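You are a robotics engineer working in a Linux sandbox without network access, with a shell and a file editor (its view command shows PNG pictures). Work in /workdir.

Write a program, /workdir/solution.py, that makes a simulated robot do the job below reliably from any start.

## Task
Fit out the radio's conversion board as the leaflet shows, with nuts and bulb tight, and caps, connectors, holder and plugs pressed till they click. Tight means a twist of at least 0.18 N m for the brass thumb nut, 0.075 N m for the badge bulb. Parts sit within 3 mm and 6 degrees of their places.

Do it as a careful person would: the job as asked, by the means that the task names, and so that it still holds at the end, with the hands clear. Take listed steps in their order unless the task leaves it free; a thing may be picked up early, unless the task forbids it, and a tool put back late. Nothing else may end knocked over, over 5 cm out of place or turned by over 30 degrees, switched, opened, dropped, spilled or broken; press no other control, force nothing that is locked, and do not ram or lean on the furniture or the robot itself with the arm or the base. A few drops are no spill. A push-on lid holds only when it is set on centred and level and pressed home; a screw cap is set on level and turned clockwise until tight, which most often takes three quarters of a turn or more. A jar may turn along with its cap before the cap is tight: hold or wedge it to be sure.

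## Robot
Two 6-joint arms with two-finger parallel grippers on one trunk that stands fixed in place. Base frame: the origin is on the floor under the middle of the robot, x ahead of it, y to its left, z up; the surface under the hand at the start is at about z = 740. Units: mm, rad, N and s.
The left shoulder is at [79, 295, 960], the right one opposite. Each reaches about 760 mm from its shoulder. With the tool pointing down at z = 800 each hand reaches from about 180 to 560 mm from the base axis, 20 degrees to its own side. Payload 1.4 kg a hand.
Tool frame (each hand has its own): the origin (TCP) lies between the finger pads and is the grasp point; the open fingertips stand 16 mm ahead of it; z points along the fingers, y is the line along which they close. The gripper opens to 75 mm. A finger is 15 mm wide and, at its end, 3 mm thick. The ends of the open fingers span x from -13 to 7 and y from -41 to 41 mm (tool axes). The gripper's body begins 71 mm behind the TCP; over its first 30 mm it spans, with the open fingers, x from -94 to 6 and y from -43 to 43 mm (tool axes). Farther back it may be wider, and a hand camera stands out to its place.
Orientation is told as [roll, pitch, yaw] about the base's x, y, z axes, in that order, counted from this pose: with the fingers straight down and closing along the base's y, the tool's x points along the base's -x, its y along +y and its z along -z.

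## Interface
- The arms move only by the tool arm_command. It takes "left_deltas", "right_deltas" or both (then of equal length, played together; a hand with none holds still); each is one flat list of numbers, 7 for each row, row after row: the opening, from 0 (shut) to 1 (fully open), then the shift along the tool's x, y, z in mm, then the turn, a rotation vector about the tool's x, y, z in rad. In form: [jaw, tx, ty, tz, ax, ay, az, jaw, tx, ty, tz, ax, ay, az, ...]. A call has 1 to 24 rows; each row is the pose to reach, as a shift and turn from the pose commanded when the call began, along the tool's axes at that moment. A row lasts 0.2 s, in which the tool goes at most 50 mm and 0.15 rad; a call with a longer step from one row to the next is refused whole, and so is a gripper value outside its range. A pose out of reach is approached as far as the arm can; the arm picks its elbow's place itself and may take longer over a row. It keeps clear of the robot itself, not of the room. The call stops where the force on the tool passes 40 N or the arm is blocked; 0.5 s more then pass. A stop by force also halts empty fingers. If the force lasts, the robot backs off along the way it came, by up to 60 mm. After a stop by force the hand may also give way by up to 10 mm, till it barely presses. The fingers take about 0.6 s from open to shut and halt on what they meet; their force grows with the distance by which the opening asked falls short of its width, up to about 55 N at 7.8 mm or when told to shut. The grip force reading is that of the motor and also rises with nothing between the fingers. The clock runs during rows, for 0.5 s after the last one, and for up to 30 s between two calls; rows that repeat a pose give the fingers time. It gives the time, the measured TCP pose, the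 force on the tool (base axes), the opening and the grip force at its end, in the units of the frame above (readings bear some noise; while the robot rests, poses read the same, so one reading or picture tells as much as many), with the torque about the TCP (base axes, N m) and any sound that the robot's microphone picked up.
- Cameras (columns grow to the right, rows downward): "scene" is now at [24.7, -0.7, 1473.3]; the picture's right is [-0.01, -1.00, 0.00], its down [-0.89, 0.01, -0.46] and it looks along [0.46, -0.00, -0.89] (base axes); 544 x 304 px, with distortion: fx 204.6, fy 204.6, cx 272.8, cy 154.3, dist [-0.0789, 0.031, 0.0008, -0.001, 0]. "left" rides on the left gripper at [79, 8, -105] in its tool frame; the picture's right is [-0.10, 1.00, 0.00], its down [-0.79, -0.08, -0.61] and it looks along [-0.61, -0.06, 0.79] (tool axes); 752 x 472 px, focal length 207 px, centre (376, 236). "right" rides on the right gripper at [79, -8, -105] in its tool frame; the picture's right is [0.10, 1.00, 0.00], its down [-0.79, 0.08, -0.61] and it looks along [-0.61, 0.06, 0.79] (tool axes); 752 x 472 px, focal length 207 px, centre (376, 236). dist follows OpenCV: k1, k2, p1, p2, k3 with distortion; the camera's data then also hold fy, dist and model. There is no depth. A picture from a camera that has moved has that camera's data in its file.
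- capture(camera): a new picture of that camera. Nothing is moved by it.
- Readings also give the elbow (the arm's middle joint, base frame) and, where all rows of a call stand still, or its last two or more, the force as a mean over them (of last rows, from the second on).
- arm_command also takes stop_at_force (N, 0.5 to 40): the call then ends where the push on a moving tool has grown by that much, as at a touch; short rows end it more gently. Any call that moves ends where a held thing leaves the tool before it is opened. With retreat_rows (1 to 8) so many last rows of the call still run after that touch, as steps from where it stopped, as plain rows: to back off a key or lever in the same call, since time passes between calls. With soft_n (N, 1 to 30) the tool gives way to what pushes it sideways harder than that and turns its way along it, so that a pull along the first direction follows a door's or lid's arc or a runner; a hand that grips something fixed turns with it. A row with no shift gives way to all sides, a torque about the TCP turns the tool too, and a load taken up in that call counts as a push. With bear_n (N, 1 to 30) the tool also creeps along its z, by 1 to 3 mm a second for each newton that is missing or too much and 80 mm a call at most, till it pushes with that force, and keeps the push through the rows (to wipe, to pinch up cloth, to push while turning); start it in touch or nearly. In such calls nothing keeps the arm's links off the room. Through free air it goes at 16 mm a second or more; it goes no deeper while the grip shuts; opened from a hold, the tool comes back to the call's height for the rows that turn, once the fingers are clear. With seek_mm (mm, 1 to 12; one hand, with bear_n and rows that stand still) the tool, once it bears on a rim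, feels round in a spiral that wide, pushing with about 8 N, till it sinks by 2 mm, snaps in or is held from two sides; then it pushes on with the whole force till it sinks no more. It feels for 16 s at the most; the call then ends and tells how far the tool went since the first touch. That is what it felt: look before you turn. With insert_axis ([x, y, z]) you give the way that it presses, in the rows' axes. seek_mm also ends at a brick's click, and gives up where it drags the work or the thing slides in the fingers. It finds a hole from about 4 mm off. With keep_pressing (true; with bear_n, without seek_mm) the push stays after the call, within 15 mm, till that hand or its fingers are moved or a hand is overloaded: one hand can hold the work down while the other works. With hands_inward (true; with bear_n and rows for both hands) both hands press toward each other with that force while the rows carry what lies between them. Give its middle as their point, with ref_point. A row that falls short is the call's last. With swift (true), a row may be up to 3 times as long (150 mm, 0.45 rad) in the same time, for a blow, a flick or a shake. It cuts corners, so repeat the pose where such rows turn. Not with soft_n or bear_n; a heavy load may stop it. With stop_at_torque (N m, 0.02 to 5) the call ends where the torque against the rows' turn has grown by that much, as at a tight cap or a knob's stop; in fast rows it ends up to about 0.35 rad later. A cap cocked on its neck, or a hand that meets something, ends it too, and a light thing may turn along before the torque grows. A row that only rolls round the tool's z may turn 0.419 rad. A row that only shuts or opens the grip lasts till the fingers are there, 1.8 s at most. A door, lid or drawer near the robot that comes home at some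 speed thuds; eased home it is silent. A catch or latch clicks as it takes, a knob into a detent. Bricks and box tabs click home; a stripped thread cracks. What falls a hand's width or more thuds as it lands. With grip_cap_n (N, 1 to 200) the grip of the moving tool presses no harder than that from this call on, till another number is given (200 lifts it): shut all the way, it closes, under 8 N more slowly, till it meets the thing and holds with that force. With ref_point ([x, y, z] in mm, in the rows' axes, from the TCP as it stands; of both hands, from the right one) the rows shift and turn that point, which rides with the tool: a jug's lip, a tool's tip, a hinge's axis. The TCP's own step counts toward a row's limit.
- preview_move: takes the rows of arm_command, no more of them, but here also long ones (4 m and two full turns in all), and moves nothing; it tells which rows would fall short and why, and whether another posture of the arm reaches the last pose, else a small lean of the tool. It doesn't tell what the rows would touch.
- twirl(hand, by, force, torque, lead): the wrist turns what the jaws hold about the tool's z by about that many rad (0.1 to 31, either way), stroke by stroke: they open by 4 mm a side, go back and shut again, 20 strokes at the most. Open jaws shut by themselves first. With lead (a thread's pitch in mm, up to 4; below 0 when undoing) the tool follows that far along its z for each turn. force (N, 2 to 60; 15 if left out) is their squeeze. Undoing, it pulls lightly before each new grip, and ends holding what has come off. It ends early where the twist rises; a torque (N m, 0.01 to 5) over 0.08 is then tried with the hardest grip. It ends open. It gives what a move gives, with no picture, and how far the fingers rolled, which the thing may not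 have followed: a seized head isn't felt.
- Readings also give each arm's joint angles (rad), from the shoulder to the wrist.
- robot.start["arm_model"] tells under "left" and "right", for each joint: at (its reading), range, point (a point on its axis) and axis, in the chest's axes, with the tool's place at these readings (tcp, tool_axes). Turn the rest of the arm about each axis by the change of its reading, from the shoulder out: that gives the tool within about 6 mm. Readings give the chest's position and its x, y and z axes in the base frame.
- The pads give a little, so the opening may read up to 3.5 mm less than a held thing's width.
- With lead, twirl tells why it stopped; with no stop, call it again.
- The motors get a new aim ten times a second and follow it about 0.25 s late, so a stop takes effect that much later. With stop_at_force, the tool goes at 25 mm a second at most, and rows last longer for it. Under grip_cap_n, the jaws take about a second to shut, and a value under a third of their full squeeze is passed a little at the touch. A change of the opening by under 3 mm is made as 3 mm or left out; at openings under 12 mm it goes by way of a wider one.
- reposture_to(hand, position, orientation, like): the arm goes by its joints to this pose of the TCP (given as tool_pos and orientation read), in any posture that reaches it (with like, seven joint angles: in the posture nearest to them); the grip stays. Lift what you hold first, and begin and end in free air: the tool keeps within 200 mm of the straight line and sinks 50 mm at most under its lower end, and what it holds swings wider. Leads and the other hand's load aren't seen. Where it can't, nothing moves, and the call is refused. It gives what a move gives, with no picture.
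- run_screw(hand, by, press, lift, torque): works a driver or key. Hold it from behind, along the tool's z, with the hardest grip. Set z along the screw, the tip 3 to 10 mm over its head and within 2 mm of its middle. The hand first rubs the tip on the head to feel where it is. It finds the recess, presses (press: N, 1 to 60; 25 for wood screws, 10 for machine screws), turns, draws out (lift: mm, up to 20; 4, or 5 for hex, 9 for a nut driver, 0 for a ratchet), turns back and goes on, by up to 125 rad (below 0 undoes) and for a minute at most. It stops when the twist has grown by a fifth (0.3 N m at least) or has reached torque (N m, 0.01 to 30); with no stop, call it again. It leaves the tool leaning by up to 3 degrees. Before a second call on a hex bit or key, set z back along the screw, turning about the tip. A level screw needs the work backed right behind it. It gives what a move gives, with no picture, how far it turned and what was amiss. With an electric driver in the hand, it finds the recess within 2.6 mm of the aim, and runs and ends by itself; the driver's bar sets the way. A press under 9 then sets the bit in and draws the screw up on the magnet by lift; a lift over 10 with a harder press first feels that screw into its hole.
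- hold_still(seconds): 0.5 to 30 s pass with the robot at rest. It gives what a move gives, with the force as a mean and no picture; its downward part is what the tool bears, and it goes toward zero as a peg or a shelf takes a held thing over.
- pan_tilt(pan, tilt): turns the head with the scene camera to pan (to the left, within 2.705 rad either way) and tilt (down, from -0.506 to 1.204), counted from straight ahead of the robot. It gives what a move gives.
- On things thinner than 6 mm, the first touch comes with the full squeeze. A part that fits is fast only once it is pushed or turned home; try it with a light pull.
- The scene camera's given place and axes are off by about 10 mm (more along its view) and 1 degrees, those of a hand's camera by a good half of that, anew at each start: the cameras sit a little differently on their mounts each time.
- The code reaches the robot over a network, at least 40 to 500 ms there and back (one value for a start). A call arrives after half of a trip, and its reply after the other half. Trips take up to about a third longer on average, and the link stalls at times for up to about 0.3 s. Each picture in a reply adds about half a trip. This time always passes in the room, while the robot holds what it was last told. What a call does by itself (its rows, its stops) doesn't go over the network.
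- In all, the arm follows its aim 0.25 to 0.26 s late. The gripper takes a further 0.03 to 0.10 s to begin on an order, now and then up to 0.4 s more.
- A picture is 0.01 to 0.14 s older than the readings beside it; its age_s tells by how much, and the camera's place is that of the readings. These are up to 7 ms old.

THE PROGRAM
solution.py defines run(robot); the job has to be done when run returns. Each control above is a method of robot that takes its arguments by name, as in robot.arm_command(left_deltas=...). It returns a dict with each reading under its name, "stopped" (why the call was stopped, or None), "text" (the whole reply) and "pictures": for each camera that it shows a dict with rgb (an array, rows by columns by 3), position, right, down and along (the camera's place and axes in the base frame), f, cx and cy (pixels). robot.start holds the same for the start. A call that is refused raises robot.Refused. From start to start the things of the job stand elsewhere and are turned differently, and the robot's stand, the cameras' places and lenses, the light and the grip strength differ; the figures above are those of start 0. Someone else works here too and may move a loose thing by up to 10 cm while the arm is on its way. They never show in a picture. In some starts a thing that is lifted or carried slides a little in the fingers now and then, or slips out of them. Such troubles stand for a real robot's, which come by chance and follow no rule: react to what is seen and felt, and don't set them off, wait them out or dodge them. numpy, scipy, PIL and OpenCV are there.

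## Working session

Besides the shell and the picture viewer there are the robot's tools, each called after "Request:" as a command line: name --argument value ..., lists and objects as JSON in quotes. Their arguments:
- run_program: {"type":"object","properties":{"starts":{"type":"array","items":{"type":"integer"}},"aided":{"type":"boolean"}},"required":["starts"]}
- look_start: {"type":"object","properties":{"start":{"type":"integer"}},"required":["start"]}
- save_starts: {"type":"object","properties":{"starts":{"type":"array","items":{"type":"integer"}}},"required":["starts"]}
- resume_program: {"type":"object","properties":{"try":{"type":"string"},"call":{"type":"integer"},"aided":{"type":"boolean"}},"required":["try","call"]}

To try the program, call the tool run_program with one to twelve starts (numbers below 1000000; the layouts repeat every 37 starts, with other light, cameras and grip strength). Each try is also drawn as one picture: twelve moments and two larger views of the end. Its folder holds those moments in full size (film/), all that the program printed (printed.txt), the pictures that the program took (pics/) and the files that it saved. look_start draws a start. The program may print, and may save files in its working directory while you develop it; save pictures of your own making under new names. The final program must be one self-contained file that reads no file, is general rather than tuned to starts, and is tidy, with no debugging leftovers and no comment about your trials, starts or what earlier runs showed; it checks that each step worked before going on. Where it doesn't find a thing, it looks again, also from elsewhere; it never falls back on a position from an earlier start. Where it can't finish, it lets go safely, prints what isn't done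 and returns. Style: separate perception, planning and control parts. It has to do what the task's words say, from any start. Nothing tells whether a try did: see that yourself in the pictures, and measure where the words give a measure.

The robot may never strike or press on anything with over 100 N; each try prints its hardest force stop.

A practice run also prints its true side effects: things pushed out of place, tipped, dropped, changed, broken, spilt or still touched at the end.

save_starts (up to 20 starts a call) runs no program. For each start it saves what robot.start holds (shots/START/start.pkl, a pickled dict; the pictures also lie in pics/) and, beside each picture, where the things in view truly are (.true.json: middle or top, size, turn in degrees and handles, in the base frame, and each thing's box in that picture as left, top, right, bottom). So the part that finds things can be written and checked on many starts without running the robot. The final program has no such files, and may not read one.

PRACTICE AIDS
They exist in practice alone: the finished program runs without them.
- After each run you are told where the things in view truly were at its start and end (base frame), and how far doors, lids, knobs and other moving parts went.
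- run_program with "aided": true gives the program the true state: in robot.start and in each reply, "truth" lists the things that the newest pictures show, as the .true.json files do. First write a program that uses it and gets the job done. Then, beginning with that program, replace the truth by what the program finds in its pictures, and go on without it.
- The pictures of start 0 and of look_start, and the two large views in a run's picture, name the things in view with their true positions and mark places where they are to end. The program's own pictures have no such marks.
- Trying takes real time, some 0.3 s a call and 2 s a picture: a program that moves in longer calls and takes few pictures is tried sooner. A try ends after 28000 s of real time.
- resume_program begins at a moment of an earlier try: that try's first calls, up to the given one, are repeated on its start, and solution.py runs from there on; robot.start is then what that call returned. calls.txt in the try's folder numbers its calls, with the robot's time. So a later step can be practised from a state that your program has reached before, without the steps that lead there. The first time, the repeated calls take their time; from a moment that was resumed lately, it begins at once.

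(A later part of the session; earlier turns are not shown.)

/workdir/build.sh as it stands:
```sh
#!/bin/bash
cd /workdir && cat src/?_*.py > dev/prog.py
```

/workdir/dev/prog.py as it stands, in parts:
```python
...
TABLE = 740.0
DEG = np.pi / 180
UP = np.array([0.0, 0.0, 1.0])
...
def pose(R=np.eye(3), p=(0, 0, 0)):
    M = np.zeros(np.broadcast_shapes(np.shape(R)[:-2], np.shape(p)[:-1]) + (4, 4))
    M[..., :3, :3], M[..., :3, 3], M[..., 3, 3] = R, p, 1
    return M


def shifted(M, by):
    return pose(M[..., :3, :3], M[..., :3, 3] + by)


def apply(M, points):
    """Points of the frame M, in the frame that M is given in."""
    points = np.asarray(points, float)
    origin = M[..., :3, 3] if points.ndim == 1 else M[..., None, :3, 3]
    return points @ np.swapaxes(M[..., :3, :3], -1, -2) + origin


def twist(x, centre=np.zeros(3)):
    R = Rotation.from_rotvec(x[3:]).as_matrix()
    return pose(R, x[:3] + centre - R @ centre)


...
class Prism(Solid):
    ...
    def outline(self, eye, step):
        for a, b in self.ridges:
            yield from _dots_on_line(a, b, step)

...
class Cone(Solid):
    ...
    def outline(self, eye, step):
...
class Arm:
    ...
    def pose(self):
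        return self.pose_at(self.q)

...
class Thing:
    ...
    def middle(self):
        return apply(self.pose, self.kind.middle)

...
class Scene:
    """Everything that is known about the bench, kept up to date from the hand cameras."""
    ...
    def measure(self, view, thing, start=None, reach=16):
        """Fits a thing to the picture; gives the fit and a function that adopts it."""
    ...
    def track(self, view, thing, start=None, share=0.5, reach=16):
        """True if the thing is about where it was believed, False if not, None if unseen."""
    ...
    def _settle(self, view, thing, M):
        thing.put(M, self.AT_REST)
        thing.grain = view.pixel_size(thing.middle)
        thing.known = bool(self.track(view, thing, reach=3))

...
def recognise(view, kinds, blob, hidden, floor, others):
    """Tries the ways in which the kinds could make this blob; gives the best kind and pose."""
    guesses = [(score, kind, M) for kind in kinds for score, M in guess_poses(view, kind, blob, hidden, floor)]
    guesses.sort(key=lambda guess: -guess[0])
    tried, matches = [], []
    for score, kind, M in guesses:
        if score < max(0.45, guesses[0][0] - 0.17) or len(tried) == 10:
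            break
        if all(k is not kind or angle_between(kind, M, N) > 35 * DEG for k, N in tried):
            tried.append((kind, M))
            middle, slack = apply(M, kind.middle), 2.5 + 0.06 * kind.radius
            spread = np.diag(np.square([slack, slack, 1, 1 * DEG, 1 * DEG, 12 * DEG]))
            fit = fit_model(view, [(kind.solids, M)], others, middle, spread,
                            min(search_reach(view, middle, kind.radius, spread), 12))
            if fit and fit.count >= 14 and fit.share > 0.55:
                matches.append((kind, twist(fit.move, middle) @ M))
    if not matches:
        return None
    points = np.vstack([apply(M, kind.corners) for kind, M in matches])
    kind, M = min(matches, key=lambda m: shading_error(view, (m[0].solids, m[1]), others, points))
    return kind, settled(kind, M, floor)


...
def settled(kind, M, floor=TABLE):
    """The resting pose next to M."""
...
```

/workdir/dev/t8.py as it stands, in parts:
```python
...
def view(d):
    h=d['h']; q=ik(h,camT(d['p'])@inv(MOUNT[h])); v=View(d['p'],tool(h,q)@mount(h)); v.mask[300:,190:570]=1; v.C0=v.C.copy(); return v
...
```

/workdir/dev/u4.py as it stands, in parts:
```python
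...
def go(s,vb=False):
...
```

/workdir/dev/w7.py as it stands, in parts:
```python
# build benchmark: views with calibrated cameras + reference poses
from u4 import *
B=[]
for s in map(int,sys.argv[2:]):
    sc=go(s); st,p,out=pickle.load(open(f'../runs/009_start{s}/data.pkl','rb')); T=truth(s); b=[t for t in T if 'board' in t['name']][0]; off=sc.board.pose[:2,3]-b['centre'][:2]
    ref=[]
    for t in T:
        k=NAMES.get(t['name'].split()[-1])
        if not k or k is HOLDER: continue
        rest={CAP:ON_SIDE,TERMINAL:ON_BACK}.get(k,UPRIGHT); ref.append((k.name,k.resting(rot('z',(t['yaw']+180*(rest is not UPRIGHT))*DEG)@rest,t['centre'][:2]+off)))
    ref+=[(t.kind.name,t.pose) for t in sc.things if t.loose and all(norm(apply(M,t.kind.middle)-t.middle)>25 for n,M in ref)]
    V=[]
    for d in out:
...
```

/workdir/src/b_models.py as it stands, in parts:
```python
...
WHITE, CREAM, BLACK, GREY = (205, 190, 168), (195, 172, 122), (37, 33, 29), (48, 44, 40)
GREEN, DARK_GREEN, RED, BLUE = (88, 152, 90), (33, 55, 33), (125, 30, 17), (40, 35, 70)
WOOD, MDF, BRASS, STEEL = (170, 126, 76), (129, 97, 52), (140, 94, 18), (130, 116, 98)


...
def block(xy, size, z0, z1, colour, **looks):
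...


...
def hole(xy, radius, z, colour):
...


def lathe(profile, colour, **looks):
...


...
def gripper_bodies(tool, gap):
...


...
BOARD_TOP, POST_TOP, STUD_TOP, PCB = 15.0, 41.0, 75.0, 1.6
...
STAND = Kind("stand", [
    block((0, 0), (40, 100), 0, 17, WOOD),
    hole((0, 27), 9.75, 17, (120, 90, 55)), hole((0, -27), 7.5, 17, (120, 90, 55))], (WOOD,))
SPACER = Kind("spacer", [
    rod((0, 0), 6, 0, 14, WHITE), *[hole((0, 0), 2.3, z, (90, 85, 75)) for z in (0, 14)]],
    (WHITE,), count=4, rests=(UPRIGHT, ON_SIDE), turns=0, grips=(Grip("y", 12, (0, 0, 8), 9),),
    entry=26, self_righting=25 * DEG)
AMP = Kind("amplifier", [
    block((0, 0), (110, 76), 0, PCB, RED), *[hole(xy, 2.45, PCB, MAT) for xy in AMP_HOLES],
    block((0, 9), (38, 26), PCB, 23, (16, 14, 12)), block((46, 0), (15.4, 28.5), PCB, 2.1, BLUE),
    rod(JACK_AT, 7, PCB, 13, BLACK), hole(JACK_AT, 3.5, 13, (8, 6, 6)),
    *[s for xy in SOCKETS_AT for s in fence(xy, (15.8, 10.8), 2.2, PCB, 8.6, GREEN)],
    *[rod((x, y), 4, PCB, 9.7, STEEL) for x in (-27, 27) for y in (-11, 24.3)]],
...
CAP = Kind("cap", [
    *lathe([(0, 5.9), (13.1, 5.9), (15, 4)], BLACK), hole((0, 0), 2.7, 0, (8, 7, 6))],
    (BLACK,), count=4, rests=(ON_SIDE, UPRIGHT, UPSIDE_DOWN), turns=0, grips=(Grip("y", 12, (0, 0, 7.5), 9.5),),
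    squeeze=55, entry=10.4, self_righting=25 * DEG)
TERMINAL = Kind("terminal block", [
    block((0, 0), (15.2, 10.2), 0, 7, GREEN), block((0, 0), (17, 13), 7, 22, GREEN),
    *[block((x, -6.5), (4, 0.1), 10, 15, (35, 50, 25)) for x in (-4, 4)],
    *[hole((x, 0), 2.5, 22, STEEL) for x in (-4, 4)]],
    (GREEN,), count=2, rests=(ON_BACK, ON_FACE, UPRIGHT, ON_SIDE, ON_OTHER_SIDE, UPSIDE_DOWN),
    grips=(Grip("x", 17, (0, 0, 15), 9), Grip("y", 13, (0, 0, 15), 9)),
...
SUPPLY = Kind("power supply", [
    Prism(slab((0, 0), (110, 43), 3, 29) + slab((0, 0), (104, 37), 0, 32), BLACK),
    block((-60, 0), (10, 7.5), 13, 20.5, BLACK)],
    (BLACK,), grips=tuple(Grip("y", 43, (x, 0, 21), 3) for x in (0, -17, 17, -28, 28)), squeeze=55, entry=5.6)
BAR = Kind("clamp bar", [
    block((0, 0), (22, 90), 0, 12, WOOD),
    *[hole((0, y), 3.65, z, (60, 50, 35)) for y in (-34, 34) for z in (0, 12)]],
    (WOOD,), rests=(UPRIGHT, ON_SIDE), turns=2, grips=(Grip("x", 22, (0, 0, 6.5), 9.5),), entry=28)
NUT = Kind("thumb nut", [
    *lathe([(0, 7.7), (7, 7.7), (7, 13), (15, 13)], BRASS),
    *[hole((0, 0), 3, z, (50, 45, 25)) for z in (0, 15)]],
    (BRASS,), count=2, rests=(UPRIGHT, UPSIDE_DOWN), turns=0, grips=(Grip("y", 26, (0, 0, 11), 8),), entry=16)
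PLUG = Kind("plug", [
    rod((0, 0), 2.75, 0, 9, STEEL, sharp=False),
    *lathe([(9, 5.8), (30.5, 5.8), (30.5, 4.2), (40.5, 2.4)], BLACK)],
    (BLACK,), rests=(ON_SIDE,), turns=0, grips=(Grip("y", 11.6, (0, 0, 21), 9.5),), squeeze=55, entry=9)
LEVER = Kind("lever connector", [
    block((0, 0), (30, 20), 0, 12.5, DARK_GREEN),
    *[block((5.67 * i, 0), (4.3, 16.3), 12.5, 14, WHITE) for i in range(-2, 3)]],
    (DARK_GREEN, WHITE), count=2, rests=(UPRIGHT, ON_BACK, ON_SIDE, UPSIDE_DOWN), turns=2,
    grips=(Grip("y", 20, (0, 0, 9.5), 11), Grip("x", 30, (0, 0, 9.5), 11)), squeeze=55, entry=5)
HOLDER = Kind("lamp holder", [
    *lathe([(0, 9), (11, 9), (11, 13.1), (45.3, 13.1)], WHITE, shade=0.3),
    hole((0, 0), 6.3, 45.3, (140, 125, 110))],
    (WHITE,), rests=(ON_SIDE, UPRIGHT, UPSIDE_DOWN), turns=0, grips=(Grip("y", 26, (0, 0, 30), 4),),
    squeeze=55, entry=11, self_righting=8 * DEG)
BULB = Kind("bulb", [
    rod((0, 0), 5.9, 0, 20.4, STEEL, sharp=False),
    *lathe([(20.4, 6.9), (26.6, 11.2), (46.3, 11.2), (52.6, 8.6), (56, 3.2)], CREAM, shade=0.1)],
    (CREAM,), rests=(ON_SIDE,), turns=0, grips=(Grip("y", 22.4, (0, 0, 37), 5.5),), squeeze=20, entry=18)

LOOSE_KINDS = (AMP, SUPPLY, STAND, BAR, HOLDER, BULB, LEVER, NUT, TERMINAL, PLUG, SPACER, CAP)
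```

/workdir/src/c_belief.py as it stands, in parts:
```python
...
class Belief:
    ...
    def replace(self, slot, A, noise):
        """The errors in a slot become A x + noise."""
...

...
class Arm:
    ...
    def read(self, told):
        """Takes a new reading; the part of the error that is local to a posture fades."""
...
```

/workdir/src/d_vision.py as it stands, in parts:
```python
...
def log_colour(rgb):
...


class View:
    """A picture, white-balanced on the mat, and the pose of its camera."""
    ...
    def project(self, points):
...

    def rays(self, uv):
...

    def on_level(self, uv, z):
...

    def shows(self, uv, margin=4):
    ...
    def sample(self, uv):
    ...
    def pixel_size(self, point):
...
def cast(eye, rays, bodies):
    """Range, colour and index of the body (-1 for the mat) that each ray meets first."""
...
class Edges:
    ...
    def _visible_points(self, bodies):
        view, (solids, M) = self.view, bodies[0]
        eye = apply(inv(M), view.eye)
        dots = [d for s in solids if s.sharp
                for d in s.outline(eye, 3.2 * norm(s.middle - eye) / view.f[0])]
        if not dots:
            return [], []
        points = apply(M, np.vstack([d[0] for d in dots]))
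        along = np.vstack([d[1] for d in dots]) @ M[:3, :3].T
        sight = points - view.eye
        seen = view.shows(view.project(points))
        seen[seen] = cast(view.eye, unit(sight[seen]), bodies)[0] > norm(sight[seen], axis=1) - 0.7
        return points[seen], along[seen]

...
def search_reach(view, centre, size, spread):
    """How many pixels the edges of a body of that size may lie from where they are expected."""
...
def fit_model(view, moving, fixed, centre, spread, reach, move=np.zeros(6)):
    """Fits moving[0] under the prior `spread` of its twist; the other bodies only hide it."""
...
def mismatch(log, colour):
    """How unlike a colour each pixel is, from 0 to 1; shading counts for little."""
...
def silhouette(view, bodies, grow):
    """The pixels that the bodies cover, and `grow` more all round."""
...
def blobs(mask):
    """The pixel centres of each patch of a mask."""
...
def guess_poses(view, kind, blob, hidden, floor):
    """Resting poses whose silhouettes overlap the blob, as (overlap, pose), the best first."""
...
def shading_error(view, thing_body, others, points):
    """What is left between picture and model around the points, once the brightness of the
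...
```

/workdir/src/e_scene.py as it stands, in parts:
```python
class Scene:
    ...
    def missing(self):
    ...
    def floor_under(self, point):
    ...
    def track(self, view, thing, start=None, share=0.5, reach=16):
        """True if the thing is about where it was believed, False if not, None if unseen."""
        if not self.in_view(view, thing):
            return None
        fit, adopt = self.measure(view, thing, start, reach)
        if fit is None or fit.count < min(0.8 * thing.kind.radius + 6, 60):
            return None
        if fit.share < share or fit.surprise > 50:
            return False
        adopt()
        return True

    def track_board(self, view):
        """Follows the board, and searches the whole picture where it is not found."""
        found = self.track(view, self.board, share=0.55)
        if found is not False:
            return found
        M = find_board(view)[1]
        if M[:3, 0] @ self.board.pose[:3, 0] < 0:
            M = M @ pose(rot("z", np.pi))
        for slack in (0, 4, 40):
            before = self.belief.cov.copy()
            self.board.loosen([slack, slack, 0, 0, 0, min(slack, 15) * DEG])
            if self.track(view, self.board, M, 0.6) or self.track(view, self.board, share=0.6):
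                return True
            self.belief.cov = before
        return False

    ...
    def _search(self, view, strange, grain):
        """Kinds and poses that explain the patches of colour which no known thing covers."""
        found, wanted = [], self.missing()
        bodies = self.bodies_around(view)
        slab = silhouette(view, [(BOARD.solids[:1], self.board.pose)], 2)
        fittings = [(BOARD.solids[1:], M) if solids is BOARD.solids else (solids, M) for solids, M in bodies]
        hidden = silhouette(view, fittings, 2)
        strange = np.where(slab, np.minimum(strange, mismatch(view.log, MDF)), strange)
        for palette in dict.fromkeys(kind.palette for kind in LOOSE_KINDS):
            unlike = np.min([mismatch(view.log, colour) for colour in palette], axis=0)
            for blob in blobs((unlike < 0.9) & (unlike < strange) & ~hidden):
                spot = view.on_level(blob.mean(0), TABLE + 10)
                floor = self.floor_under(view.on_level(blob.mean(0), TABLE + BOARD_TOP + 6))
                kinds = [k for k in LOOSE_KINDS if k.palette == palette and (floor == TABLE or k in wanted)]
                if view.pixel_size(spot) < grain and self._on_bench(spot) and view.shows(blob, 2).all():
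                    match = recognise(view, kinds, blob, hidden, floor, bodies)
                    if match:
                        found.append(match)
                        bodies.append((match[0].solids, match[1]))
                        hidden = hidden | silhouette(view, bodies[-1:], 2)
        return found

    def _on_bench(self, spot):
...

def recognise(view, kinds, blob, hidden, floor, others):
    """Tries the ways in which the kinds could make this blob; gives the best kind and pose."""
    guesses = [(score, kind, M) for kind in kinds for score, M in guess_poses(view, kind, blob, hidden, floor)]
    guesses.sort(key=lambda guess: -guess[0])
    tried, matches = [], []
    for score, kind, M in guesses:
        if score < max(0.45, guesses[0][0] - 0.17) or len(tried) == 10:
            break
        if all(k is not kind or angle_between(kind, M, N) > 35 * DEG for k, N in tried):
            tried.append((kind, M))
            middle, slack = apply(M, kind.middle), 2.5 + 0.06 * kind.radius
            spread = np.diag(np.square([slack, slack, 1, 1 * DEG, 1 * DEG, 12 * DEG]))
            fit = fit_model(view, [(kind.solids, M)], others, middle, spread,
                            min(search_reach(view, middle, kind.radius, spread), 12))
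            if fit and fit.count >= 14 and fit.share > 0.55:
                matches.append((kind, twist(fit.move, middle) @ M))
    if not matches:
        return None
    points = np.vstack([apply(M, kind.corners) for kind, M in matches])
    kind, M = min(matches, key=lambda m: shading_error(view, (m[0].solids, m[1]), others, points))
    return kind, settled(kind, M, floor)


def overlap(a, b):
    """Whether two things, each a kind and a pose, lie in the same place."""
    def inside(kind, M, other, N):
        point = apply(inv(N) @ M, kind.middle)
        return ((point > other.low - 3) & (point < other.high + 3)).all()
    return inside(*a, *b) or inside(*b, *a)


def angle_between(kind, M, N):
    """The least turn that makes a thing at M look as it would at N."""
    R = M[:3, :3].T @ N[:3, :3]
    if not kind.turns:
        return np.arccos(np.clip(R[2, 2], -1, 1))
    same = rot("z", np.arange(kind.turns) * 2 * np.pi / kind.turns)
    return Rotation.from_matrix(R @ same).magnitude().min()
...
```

View /workdir/v/a.png

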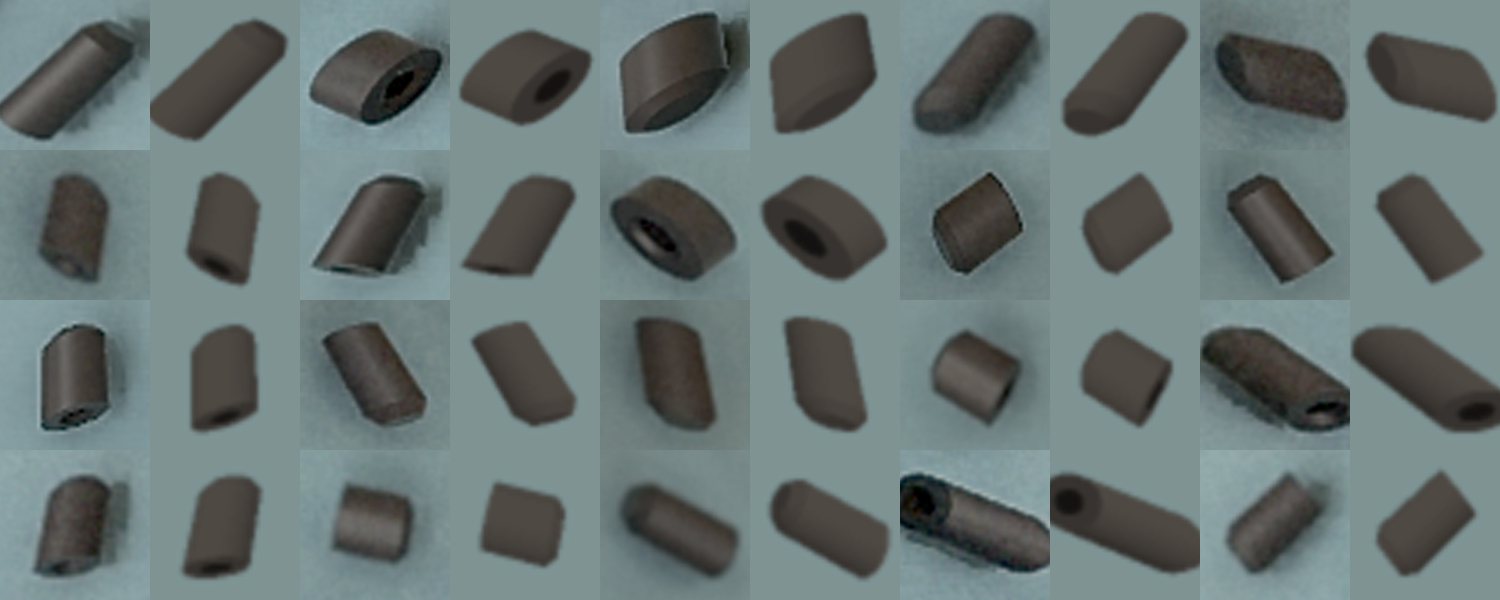

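```bash
cd /workdir/dev; export OMP_NUM_THREADS=1 OPENBLAS_NUM_THREADS=1; cat > w10.py <<'E'
from u4 import *
C=pickle.load(open('caps.pkl','rb'))
def err(view,solids,M,points,blur_px,mode):
    uv = view.project(points); low, high = uv.min(0) - 2, uv.max(0) + 2; cell = max((high - low).max() / 70, 0.5)
    grid = np.dstack(np.meshgrid(*[np.arange(a, b, cell) for a, b in zip(low, high)]))
    _, colour, which = cast(view.eye, view.rays(grid).reshape(-1, 3), [(solids,M)]); blur = (blur_px / cell, blur_px / cell, 0)
    inside = ndimage.gaussian_filter((which == 0).reshape(grid.shape[:2] + (1,)).astype("f4"), blur)
    seen=view.sample(grid); model=log_colour(ndimage.gaussian_filter(colour.reshape(grid.shape[:2] + (3,)), blur))
    if mode=='lin': seen,model=np.exp(seen)/80,np.exp(model)/80
    left=seen-model
    ramp = (grid - grid.mean((0, 1))) / (high - low)
    terms = np.dstack([inside, 1 - inside, ramp * (1 - inside)]).reshape(-1, 4); left = left.reshape(-1, 3)
    left = left - terms @ np.linalg.lstsq(terms, left, rcond=None)[0]
    if mode=='chroma': left=left-.7*left.mean(1,keepdims=True)
    return np.minimum((left ** 2).sum(1), 0.4).mean()
for hc,shade in ((8,.44),(24,.44),(24,.6),(37,.44)):
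    S=[*lathe([(0, 5.9), (13.1, 5.9), (15, 4)], BLACK,shade=shade), hole((0, 0), 2.7, 0, (hc, hc*.9, hc*.8))]; R={}
    for v,M in C:
        v.log=v.log.astype('f4'); m=apply(M,CAP.middle); H=[]
        for N in (M,twist(np.r_[0,0,0,0,0,np.pi],m)@M):
            f=fit_model(v,[(S,N)],[],m,np.diag(np.square([2.5,2.5,1,.02,.02,.15])),5); H.append((twist(f.move,m)@N,f))
        P=np.vstack([apply(N,CAP.corners) for N,_ in H])
        for mode in ('log','lin','chroma'):
            for bl in (.7,): R.setdefault((mode,bl),[]).append(np.log(err(v,S,H[1][0],P,bl,mode)/err(v,S,H[0][0],P,bl,mode)))
        R.setdefault('support',[]).append(H[0][1].support-H[1][1].support)
    for k,r in R.items(): r=np.array(r); print(hc,shade,k,'wrong',[(x<0).sum().item() for x in (r[:25],r[25:55],r[55:])],'z',round(r[:30].mean()/r[:30].std(),2),round(r.mean()/r.std(),2), np.sort(r[:25])[:3])
print([round(C[i][0].pixel_size(C[i][1][:3,3]),2) for i in (24,54)])
E
python w10.py
```

```text
8 0.44 ('log', 0.7) wrong [2, 3, 4] z 1.15 0.98 [-0.14 -0.01  0.05]
8 0.44 ('lin', 0.7) wrong [2, 4, 3] z 1.18 1.01 [-0.03 -0.01  0.04]
8 0.44 ('chroma', 0.7) wrong [3, 4, 3] z 1.17 0.98 [-0.25 -0.07 -0.01]
8 0.44 support wrong [2, 3, 9] z 1.39 1.05 [-0.09 -0.08  0.04]
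24 0.44 ('log', 0.7) wrong [0, 3, 3] z 1.19 1.11 [0.   0.01 0.02]
24 0.44 ('lin', 0.7) wrong [0, 2, 3] z 1.35 1.18 [0.02 0.04 0.05]
24 0.44 ('chroma', 0.7) wrong [1, 2, 3] z 1.5 1.33 [-0.01  0.04  0.07]
24 0.44 support wrong [2, 6, 8] z 1.34 1.02 [-0.09 -0.08  0.03]
24 0.6 ('log', 0.7) wrong [2, 0, 2] z 1.2 1.27 [-0.07 -0.03  0.01]
24 0.6 ('lin', 0.7) wrong [0, 0, 3] z 1.4 1.23 [0.01 0.05 0.06]
24 0.6 ('chroma', 0.7) wrong [0, 1, 3] z 1.55 1.43 [0.01 0.02 0.04]
24 0.6 support wrong [2, 9, 13] z 1.09 0.74 [-0.1  -0.05  0.01]
37 0.44 ('log', 0.7) wrong [0, 2, 2] z 1.21 1.16 [0.01 0.04 0.04]
37 0.44 ('lin', 0.7) wrong [0, 3, 3] z 1.34 1.16 [0.03 0.04 0.06]
37 0.44 ('chroma', 0.7) wrong [0, 2, 2] z 1.56 1.37 [0.03 0.04 0.07]
37 0.44 support wrong [2, 8, 10] z 1.16 0.86 [-0.07 -0.05  0.02]
[np.float64(0.82), np.float64(0.99)]
```

```bash
cd /workdir/dev; export OMP_NUM_THREADS=1 OPENBLAS_NUM_THREADS=1; cat > w11.py <<'E'
from u4 import *
B=pickle.load(open('b1.pkl','rb'))+pickle.load(open('b2.pkl','rb')); C=[]
for b in B:
    for d in b['V']:
        v=View(d['p'],d['C']); G=gripper_bodies(d['tool'],75); hid=silhouette(v,G,4)
        for n,M in b['ref']:
            m=apply(M,SUPPLY.middle)
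            if n!='power supply' or v.pixel_size(m)>1.2 or (m-v.eye)@v.camera[:3,2]<40 or not v.shows(v.project(apply(M,SUPPLY.corners)),6).all() or (silhouette(v,[(SUPPLY.solids,M)],0)&hid).any(): continue
            f=fit_model(v,[(SUPPLY.solids,M)],G,m,np.diag(np.square([4,4,1,.02,.02,.05])),6); M=twist(f.move,m)@M
            g=np.dstack(np.meshgrid(np.arange(-75,75,.25),np.arange(30,-30,-.25))+(np.full((240,600),32.),)); im=np.exp(v.sample(v.project(apply(M,g))))-20
            C.append((v.pixel_size(m),gam(im.clip(0,255).astype('u1')[...,::-1],.7))); print(im[60:180,120:480].reshape(-1,3).mean(0),np.median(im[60:180,120:480].reshape(-1,3),0),im[75:165,440:470].mean((0,1)))
C.sort(key=lambda c:c[0]); cv2.imwrite('../v/a.png',grid([c[1] for c in C[:4]],2))
E
python w11.py | head -4
```

```text
[45.9  40.49 31.01] [37.79 32.63 24.26] [59.38 53.58 42.39]
[47.88 41.34 30.31] [38.87 32.56 22.5 ] [60.71 53.3  41.34]
[45.51 39.91 31.38] [37.56 32.36 25.04] [53.31 47.06 36.56]
[42.53 36.26 27.27] [33.81 27.77 19.83] [53.9  46.68 36.68]
```

View /workdir/v/a.png

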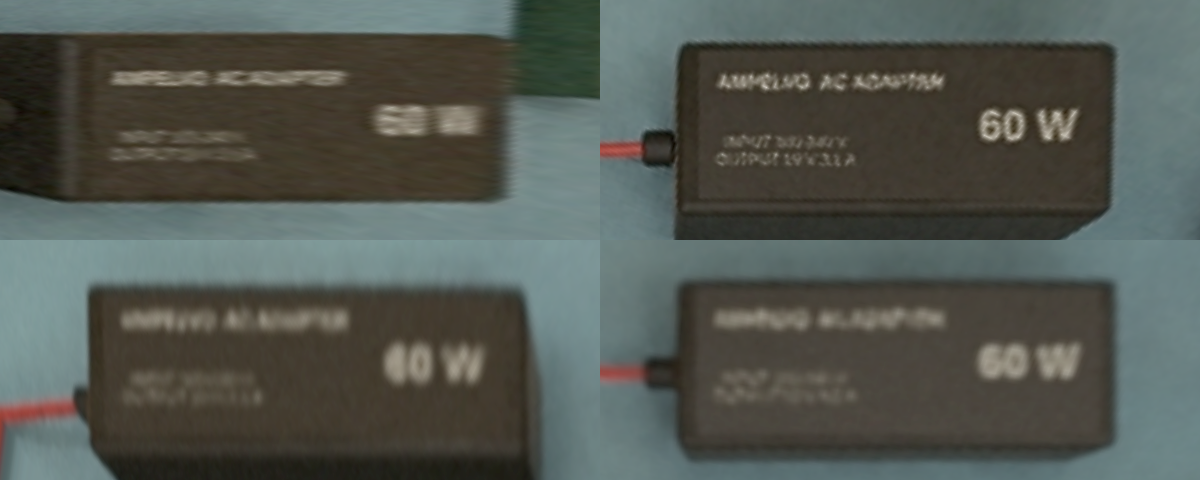

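```bash
cd /workdir && python - <<'E'
s=open('src/b_models.py').read()
s=s.replace('''    block((-60, 0), (10, 7.5), 13, 20.5, BLACK)],''','''    block((-60, 0), (10, 7.5), 13, 20.5, BLACK),
    *[block(xy, size, 32, 32.1, PRINT, sharp=False) for xy, size in (((32, -1), (24, 7.5)), ((-18, 10), (57, 4)))]],''')
s=s.replace("WOOD, MDF, BRASS, STEEL = (170, 126, 76), (129, 97, 52), (140, 94, 18), (130, 116, 98)","WOOD, MDF, BRASS, STEEL = (170, 126, 76), (129, 97, 52), (140, 94, 18), (130, 116, 98)\nGLINTING_BRASS, PRINT, PALE_GREEN = (205, 150, 40), (105, 95, 78), (100, 112, 86)")
s=s.replace("(BRASS,), count=2","(BRASS, GLINTING_BRASS), count=2").replace("(DARK_GREEN, WHITE), count=2","(DARK_GREEN, PALE_GREEN, WHITE), count=2")
s=s.replace("*lathe([(0, 5.9), (13.1, 5.9), (15, 4)], BLACK), hole((0, 0), 2.7, 0, (8, 7, 6))],","*lathe([(0, 5.9), (13.1, 5.9), (15, 4)], BLACK, shade=0.6), hole((0, 0), 2.7, 0, (22, 20, 18))],")
s=s.replace("LOOSE_KINDS = (AMP, SUPPLY, STAND, BAR, HOLDER, BULB, LEVER, NUT, TERMINAL, PLUG, SPACER, CAP)","LOOSE_KINDS = (AMP, SUPPLY, STAND, BAR, LEVER, BULB, HOLDER, NUT, TERMINAL, PLUG, SPACER, CAP)")
open('src/b_models.py','w').write(s)
s=open('src/d_vision.py').read()
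s=s.replace('''    return np.minimum((left ** 2).sum(1), 0.4).mean()''','''    return np.minimum(((left - 0.6 * left.mean(1, keepdims=True)) ** 2).sum(1), 0.1).mean()''')
open('src/d_vision.py','w').write(s)
s=open('src/e_scene.py').read()
s=s.replace("fit.count < min(0.8 * thing.kind.radius + 6, 60)","fit.count < min(0.5 * thing.kind.radius + 6, 60)")
old=s[s.index("        for palette in dict.fromkeys"):s.index("        return found\n\n    def _on_bench")]
new='''        for palette in dict.fromkeys(kind.palette for kind in LOOSE_KINDS):
            unlike = np.min([mismatch(view.log, colour) for colour in palette], axis=0)
            for tolerance in (0.9, 0.25):
                for blob in blobs((unlike < tolerance) & (unlike < strange) & ~hidden):
                    spot = view.on_level(blob.mean(0), TABLE + 10)
                    floor = self.floor_under(view.on_level(blob.mean(0), TABLE + BOARD_TOP + 6))
                    kinds = [k for k in LOOSE_KINDS if k.palette == palette and (floor == TABLE or k in wanted)]
                    plain = view.pixel_size(spot) < grain and self._on_bench(spot) and view.shows(blob, 2).all()
                    match = plain and recognise(view, kinds, blob, hidden, floor, bodies)
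                    if match and not any(overlap(match, other) for other in found + known):
                        found.append(match)
                        bodies.append((match[0].solids, match[1]))
                        hidden = hidden | silhouette(view, bodies[-1:], 2)
'''
s=s.replace(old,new).replace("found, wanted = [], self.missing()\n","found, wanted = [], self.missing()\n        known = [(t.kind, t.pose) for t in self.parts if t.loose]\n")
open('src/e_scene.py','w').write(s)
E
./build.sh; cd dev; export OMP_NUM_THREADS=1 OPENBLAS_NUM_THREADS=1; (python w7.py b1.pkl 0 1 3 4 6 >/tmp/o1 & python w7.py b2.pkl 9 12 14 17 18 >/tmp/o2; wait); cat /tmp/o1 /tmp/o2; python w8.py
```

```text
0 True TTTTTT fingers TTTTTT leaflet NNNNNNNNTNNN time 13.6 missing [] extra []
1 True TTTT fingers TTTTTT leaflet NTTTNTTFFNNF time 15.6 missing [] extra []
3 True TTTTTT fingers TTTTTT leaflet NTTTNTNNFNNF time 14.1 missing ['amplifier', 'plug', 'cap'] extra []
   NOT FOUND red amplifier module [583.0, -270.0, 751.0]
   ANGLE black post cap [529.0, -125.0, 746.0] 9 [-1. -0. -0.] 1.15
4 True TTTTTT fingers TTTTTT leaflet NNTNNNTNTNNN time 15.8 missing [] extra []
   ANGLE black post cap [417.0, -36.0, 746.0] 179 [-1. -0. -0.] 0.61
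6 True TTTTTT fingers TTTTTT leaflet NTTTNTNNFNNF time 14.3 missing [] extra []
9 True TTFTTT fingers TTTTTT leaflet NTTTNTNNFNNF time 19.5 missing ['cap'] extra []
   ANGLE white spacer [659.0, 128.0, 747.0] 90 [-1. -0. -0.] 1.79
12 True TTTTTTT fingers TTTFTTT leaflet NNTNNTFNTNF time 10.6 missing ['thumb nut'] extra []
   NOT FOUND brass thumb nut [217.0, 340.0, 747.0]
14 True TTTT fingers TTTTTT leaflet NNNNNNNTTTNT time 12.9 missing [] extra []
   ANGLE black post cap [466.0, -113.0, 746.0] 180 [-1.  0.  0.] 0.74
17 True TTFT fingers TTTTTT leaflet NNTTNNNNFNNN time 19.5 missing ['stand', 'thumb nut', 'plug'] extra []
   NOT FOUND brass thumb nut [421.0, 459.0, 747.0]
18 True TTTTTT fingers TTTTTT leaflet NNTNNTNNTNFN time 15.0 missing ['lamp holder', 'cap'] extra []
   NOT FOUND white spacer [285.0, -392.0, 747.0]
   NOT FOUND black post cap [575.0, -524.0, 746.0]
   NOT FOUND black post cap [286.0, -302.0, 746.0]
amplifier        {} {none: 1, ok: 10} {ok: 18}
power supply     {} {angle: 1, ok: 9, none: 1} {ok: 16}
stand            {} {ok: 23, extra: 3} {ok: 22, extra: 3}
clamp bar        {ok: 6} {ok: 20, none: 1} {ok: 16, none: 1}
lever connector  {ok: 8} {ok: 46} {ok: 42, angle: 2, none: 3}
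bulb             {ok: 3} {ok: 20, none: 1, extra: 1} {ok: 18, none: 1, extra: 6}
lamp holder      {ok: 6} {ok: 20, none: 1} {kind: 7, none: 2, ok: 4}
thumb nut        {ok: 9} {ok: 34, none: 9} {ok: 48, none: 3}
terminal block   {ok: 8} {ok: 43, angle: 4} {ok: 37, angle: 9}
plug             {ok: 5} {ok: 16, extra: 6} {ok: 12, extra: 10}
spacer           {ok: 24, extra: 1, none: 1} {ok: 83} {ok: 74, none: 16}
cap              {ok: 25, angle: 1} {ok: 59, angle: 15, extra: 4} {ok: 40, angle: 29, none: 7, extra: 19}
```

View /workdir/v/a.png

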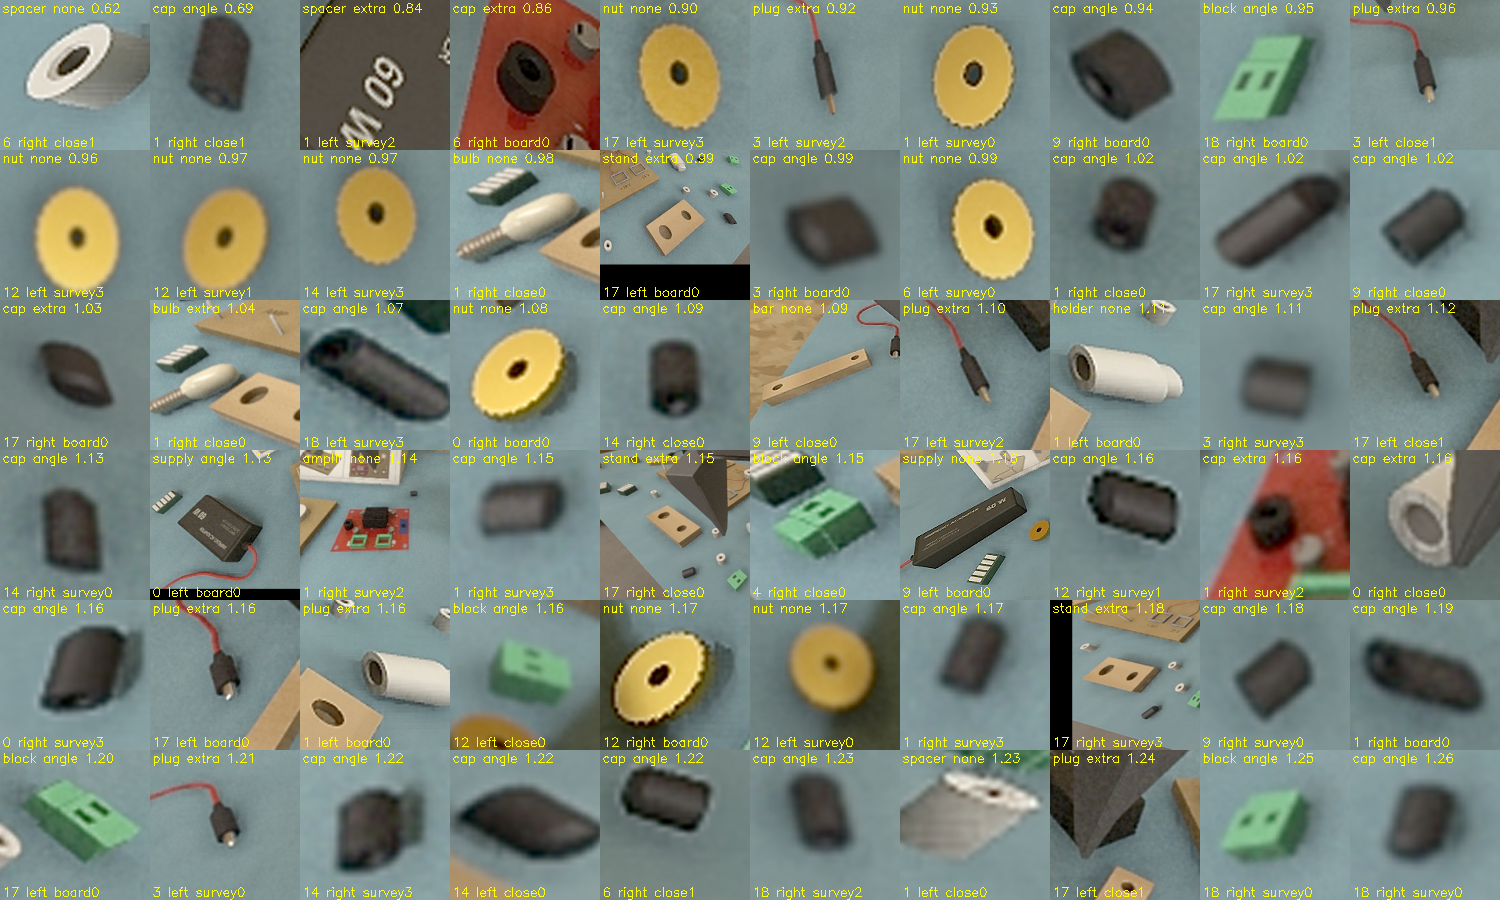

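```bash
cd /workdir/dev; export OMP_NUM_THREADS=1 OPENBLAS_NUM_THREADS=1; cat > w12.py <<'E'
from u4 import *
import prog
o=Scene._settle
def _s(self,v,t,M):
    o(self,v,t,M)
    if not t.known or t.kind is CAP and t.grain<.8:
        f=self.measure(v,t,reach=3)[0]; print('\n   settle',t.known,t.kind.name,t.middle.round(),t.pose[:3,2].round(1),round(t.grain,2),f and (f.count,round(f.share,2),round(f.surprise)),end='')
Scene._settle=_s
for s in (3,17,4): go(s)
B=pickle.load(open('b2.pkl','rb')); b=B[3]; d=[d for d in b['V'] if d['h']=='left' and d['tag']=='survey3'][0]; v=View(d['p'],d['C'])
for n,M in b['ref']:
    if n=='thumb nut':
        m=apply(M,NUT.middle); print(np.exp(v.sample(v.project(m+np.array([[[8,0,7],[-8,0,7],[0,8,7.]]]))))-20)
        f=fit_model(v,[(NUT.solids,M)],[],m,np.diag(np.square([2.5,2.5,1,.02,.02,.15])),6); print(f.count,f.share,f.move)
E
python w12.py
```

```text
3 True TTTT
   settle False spacer [ 399. -168.  746.] [0.2 1.  0. ] 1.93 (8, np.float64(0.88), 0)
   settle False cap [672.  31. 746.] [ 0.6 -0.8  0. ] 1.64 None
   settle False cap [672.  33. 746.] [-0.6  0.8  0. ] 1.67 NoneTT
   settle False amplifier [ 589. -269.  752.] [ 0. -0.  1.] 1.21 (158, np.float64(0.39), 1)
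   settle False cap [ 534. -123.  746.] [-0.7  0.7  0. ] 1.43 None
   settle False cap [ 400. -313.  746.] [0.3 0.9 0. ] 1.11 (10, np.float64(0.6), 0)
   settle False cap [ 500. -401.  746.] [0.8 0.6 0. ] 1.34 (10, np.float64(0.9), 0)
   settle False amplifier [ 589. -267.  752.] [-0. -0.  1.] 1.2 (198, np.float64(0.23), 0)
   settle True cap [ 500. -401.  746.] [ 0.9  0.4 -0. ] 0.8 (15, np.float64(0.73), 1)
   settle False cap [ 400. -312.  746.] [-0.3 -0.9  0. ] 1.1 None
   settle True cap [ 399. -311.  746.] [0.2 1.  0. ] 0.74 (24, np.float64(0.83), 0)
   settle False plug [507. 364. 746.] [0.9 0.4 0. ] 1.56 (14, np.float64(0.86), 0) fingers TTTTTT leaflet NTTTNTNNFNNF time 17.0 missing ['amplifier', 'plug', 'cap'] extra []
   NOT FOUND red amplifier module [583.0, -270.0, 751.0]
   ANGLE black post cap [529.0, -125.0, 746.0] 9 [-1. -0. -0.] 1.15
17 True TT
   settle False cap [ 714. -169.  746.] [-1.   0.1  0. ] 1.77 (10, np.float64(0.8), 0)FT
   settle False cap [ 710. -173.  746.] [-1.  -0.1  0. ] 1.49 None
   settle False cap [ 518. -264.  746.] [-1.  -0.2  0. ] 1.29 (10, np.float64(0.5), 0)
   settle False amplifier [ 615. -116.  752.] [-0. -0.  1.] 1.23 (314, np.float64(0.46), 0)
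   settle False plug [601. 390. 746.] [0.9 0.4 0. ] 1.82 (10, np.float64(1.0), 0)
   settle False cap [ 715. -171.  746.] [-1.  -0.2  0. ] 1.56 None
   settle False cap [ 520. -265.  746.] [-1. -0.  0.] 1.37 None
   settle False cap [602. 393. 746.] [-1.  -0.3  0. ] 1.91 None
   settle False thumb nut [412. 457. 748.] [ 0. -0.  1.] 1.85 (12, np.float64(0.33), 0)
   settle True cap [ 521. -265.  746.] [-1.  -0.1  0. ] 0.68 (35, np.float64(0.77), 0)
   settle True cap [ 479. -135.  746.] [0. 1. 0.] 0.72 (44, np.float64(0.95), 0)
   settle False plug [596. 393. 746.] [0.9 0.4 0. ] 1.87 (10, np.float64(1.0), 0) fingers TTTTTT leaflet NNTTNNNNFNNN time 19.1 missing ['stand', 'thumb nut', 'plug'] extra []
   NOT FOUND brass thumb nut [421.0, 459.0, 747.0]
4 True TTTT
   settle False cap [411. -38. 746.] [ 0.2 -1.   0. ] 1.51 NoneTT
   settle True cap [ 446. -217.  746.] [-0.7 -0.7 -0. ] 0.68 (38, np.float64(0.87), 0)
   settle True cap [ 436. -164.  746.] [-0.3 -0.9 -0. ] 0.76 (42, np.float64(0.9), 0)
   settle True cap [414. -35. 746.] [ 0.2 -1.  -0. ] 0.61 (38, np.float64(0.97), 0) fingers TTTTTT leaflet NNTNNNTNTNNN time 16.7 missing [] extra []
   ANGLE black post cap [417.0, -36.0, 746.0] 179 [-1. -0. -0.] 0.61
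[[[124.56  72.75   3.31]
  [130.61  79.83   9.61]
  [132.54  79.65   9.  ]]]
40 1.0 [ 0.09 -0.29 -0.21  0.    0.   -0.  ]
[[[148.47 103.35  24.58]
  [175.36 128.68  35.  ]
  [163.21 118.02  32.9 ]]]
44 0.6136363636363636 [-0.56 -0.42  0.04  0.    0.   -0.  ]
```

```bash
cd /workdir && python - <<'E'
s=open('src/d_vision.py').read()
s=s.replace("for d in s.outline(eye, 3.2 * norm(s.middle - eye) / view.f[0])]","for d in s.outline(eye, 2.8 * view.pixel_size(apply(M, s.middle)))]")
open('src/d_vision.py','w').write(s)
s=open('src/e_scene.py').read()
s=s.replace("self.track(view, thing, reach=3))","self.track(view, thing, reach=5))")
s=s.replace("    return kind, settled(kind, M, floor)\n",'''    rest = settled(kind, M, floor)
    seen, middle = apply(M, kind.middle), apply(rest, kind.middle)
    return kind, shifted(rest, view.on_level(view.project(seen), middle[2]) - middle)
''')
open('src/e_scene.py','w').write(s)
E
./build.sh; cd dev; export OMP_NUM_THREADS=1 OPENBLAS_NUM_THREADS=1; cat > w12.py <<'E'
from u4 import *
import prog
o=prog.shading_error
def se(v,b,others,P):
    e=o(v,b,others,P)
    if b[0] in (CAP.solids,PLUG.solids) and v.pixel_size(b[1][:3,3])<.76: print('\n    ',b[0] is CAP.solids,apply(b[1],CAP.middle).round(1),b[1][:3,2].round(2),round(e*1000,2),end='')
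    return e
prog.shading_error=se
for s in (4,14,1): go(s)
E
python w12.py
```

```text
4 True TTFTTT
     True [ 443.1 -218.8  745.7] [-0.74 -0.67 -0.  ] 8.38
     True [ 443.6 -218.3  745.8] [0.73 0.68 0.  ] 10.64
     True [ 433.  -165.1  746. ] [ 0.36  0.93 -0.  ] 12.38
     True [411.8 -36.  746. ] [ 0.19 -0.98 -0.  ] 19.55
     True [411.5 -34.2 746. ] [-0.19  0.98  0.  ] 15.82
     True [411.8 -35.7 747.4] [0.01 0.   1.  ] 21.85
     True [412.  -37.1 747. ] [-0. -0. -1.] 24.07 fingers TTTTTT leaflet NTTNNNTNTTNT time 18.9 missing [] extra []
14 True TT
     False [497.9 404.9 745.7] [ 1.    0.05 -0.  ] 9.67TT
     True [ 423.9 -294.4  745.4] [ 0.25 -0.97  0.  ] 12.68
     True [ 423.7 -293.   745. ] [-0.23  0.97 -0.01] 7.1
     True [ 461.3 -115.6  745.1] [0.89 0.45 0.  ] 19.6 fingers TTTTTT leaflet NTNTNNTFFTNF time 15.5 missing [] extra []
   ANGLE black post cap [466.0, -113.0, 746.0] 179 [-1.  0.  0.] 0.74
1 True TT
     False [509.7 363.4 746.8] [ 0.99 -0.13  0.  ] 11.83FT
     True [ 534.9 -289.   745.4] [-0.97  0.24 -0.  ] 9.9
     True [ 536.1 -289.4  745. ] [ 0.97 -0.24  0.  ] 8.56
     True [ 536.3 -288.5  745.5] [ 0.77 -0.64 -0.  ] 21.33
     True [ 534.3 -234.7  745.2] [ 0.02 -1.   -0.01] 12.22
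     True [ 534.3 -234.4  745.5] [-0.03  1.    0.  ] 14.78
     True [ 534.3 -234.5  745.3] [-0.05 -1.   -0.  ] 13.18
     True [ 534.3 -234.3  745.3] [0.07 1.   0.  ] 15.5
     True [ 524.6 -168.   745.5] [-0.89  0.46 -0.  ] 9.92
     True [ 524.9 -167.8  745.8] [ 0.87 -0.49  0.  ] 12.78
     True [ 524.7 -167.9  745.6] [ 0.92 -0.4   0.  ] 11.55 fingers TTTTTT leaflet NTTTTTTFTNNF time 20.3 missing [] extra []
```

```bash
cd /workdir && python - <<'E'
s=open('src/e_scene.py').read()
old=s[s.index("def recognise("):s.index("def overlap(")]
new='''def recognise(view, kinds, blob, hidden, floor, others):
    """Tries the ways in which the kinds could make this blob; gives the best kind and pose."""
    tried, matches = [], []

    def attempt(kind, M, share):
        if any(k is kind and angle_between(kind, M, N) < 35 * DEG for k, N in tried):
            return
        tried.append((kind, M))
        middle, slack = apply(M, kind.middle), 2.5 + 0.06 * kind.radius
        spread = np.diag(np.square([slack, slack, 1, 1 * DEG, 1 * DEG, 12 * DEG]))
        fit = fit_model(view, [(kind.solids, M)], others, middle, spread,
                        min(search_reach(view, middle, kind.radius, spread), 12))
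        if fit and fit.count >= 14 and fit.share > share:
            matches.append((kind, twist(fit.move, middle) @ M))

    def best():
        points = np.vstack([apply(M, kind.corners) for kind, M in matches])
        return min(matches, key=lambda m: shading_error(view, (m[0].solids, m[1]), others, points))

    guesses = [(score, kind, M) for kind in kinds for score, M in guess_poses(view, kind, blob, hidden, floor)]
    guesses.sort(key=lambda guess: -guess[0])
    for score, kind, M in guesses:
        if score > max(0.45, guesses[0][0] - 0.17) and len(tried) < 8:
            attempt(kind, M, 0.52)
    if not matches:
        return None
    kind, M = best()
    tried, matches = [(kind, M)], [(kind, M)]
    for turn in (np.pi, np.pi / 2, -np.pi / 2)[:3 if kind.radius < 16 else 1]:
        attempt(kind, twist(np.r_[0, 0, 0, turn * UP], apply(M, kind.middle)) @ M, 0.4)
    M = best()[1]
    rest = settled(kind, M, floor)
    seen, middle = apply(M, kind.middle), apply(rest, kind.middle)
    return kind, shifted(rest, view.on_level(view.project(seen), middle[2]) - middle)


'''
s=s.replace(old,new)
open('src/e_scene.py','w').write(s)
E
./build.sh; cd dev; export OMP_NUM_THREADS=1 OPENBLAS_NUM_THREADS=1; (python w7.py b1.pkl 0 1 3 4 6 >/tmp/o1 & python w7.py b2.pkl 9 12 14 17 18 >/tmp/o2; wait); cat /tmp/o1 /tmp/o2; python w8.py; ls ../runs/006_start0 ../runs/007_start0 ../runs/008_start0 | head -40
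```

```text
0 True TTTTTT fingers TTTTTT leaflet NNNTNNNNFTNN time 16.9 missing [] extra []
1 True TTFT fingers TTTTTT leaflet NTTTTTTFFNNF time 24.5 missing ['amplifier'] extra [('cap', [533.0, -235.0, 746.0], np.float64(0.7)), ('cap', [642.0, -134.0, 746.0], np.float64(1.2)), ('cap', [535.0, -289.0, 746.0], np.float64(0.7)), ('cap', [524.0, -168.0, 746.0], np.float64(0.7)), ('cap', [731.0, -226.0, 746.0], np.float64(1.5))]
   NOT FOUND red amplifier module [636.0, -179.0, 751.0]
3 True TTTTTT fingers TTTTTT leaflet NTTTNTNNFTNF time 18.1 missing ['amplifier', 'cap'] extra []
   NOT FOUND red amplifier module [583.0, -270.0, 751.0]
   ANGLE black post cap [529.0, -125.0, 746.0] 170 [-1.  0.  0.] 1.15
4 True TTFTTT fingers TTTTTT leaflet NTTNNNTNTTNT time 18.3 missing [] extra []
6 True TTTTTT fingers TTTTTT leaflet NTTTNTNNFTNF time 16.2 missing [] extra []
9 True TTFTTT fingers TTTTTT leaflet NTTTNTNNFTNF time 23.7 missing ['cap'] extra []
   ANGLE black post cap [545.0, -207.0, 746.0] 179 [-1.  0.  0.] 1.13
12 True TTTTTTT fingers TTTFTTT leaflet NNTTNTFFTFF time 14.7 missing ['thumb nut'] extra []
   ANGLE green terminal block [203.0, 21.0, 746.0] 180 [-0.  1. -0.] 1.33
   NOT FOUND brass thumb nut [217.0, 340.0, 747.0]
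14 True TTTT fingers TTTTTT leaflet NTNTNNTFFTNF time 16.6 missing [] extra []
   ANGLE black post cap [466.0, -113.0, 746.0] 179 [-1.  0.  0.] 0.74
17 True TTFF fingers TTTTTT leaflet NNTTNNNNTNNN time 21.1 missing ['thumb nut', 'plug', 'cap'] extra []
   NOT FOUND brass thumb nut [421.0, 459.0, 747.0]
18 True TTTTTT fingers TTTTTT leaflet TNFTNTNTTFTN time 16.1 missing ['lamp holder', 'cap'] extra []
   NOT FOUND black post cap [575.0, -524.0, 746.0]
   NOT FOUND black post cap [286.0, -302.0, 746.0]
amplifier        {} {none: 1, ok: 10} {ok: 18}
power supply     {} {ok: 11} {ok: 16}
stand            {} {ok: 26} {ok: 25}
clamp bar        {ok: 6} {ok: 20, none: 1} {ok: 17, none: 1}
lever connector  {ok: 8} {ok: 46} {ok: 46}
bulb             {ok: 3} {ok: 21, extra: 1} {ok: 19, extra: 5}
lamp holder      {ok: 6} {ok: 18, none: 3} {kind: 8, none: 2, ok: 3}
thumb nut        {ok: 8} {ok: 34, none: 9} {ok: 48, none: 3}
terminal block   {ok: 8} {ok: 45, none: 1, angle: 1} {ok: 39, angle: 7}
plug             {ok: 4} {ok: 19, extra: 4} {ok: 15, extra: 7}
spacer           {ok: 24, extra: 1} {ok: 82} {ok: 86, none: 3, extra: 1}
cap              {ok: 25, angle: 1} {ok: 61, none: 1, angle: 12, extra: 4} {angle: 15, ok: 56, none: 10, extra: 19}
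../runs/006_start0:
calls.txt
data.pkl
film
film.png
log.txt
pics
printed.txt
solution.py

../runs/007_start0:
calls.txt
film
film.png
log.txt
pics
printed.txt
solution.py

../runs/008_start0:
calls.txt
film
film.png
log.txt
pics
printed.txt
solution.py
```

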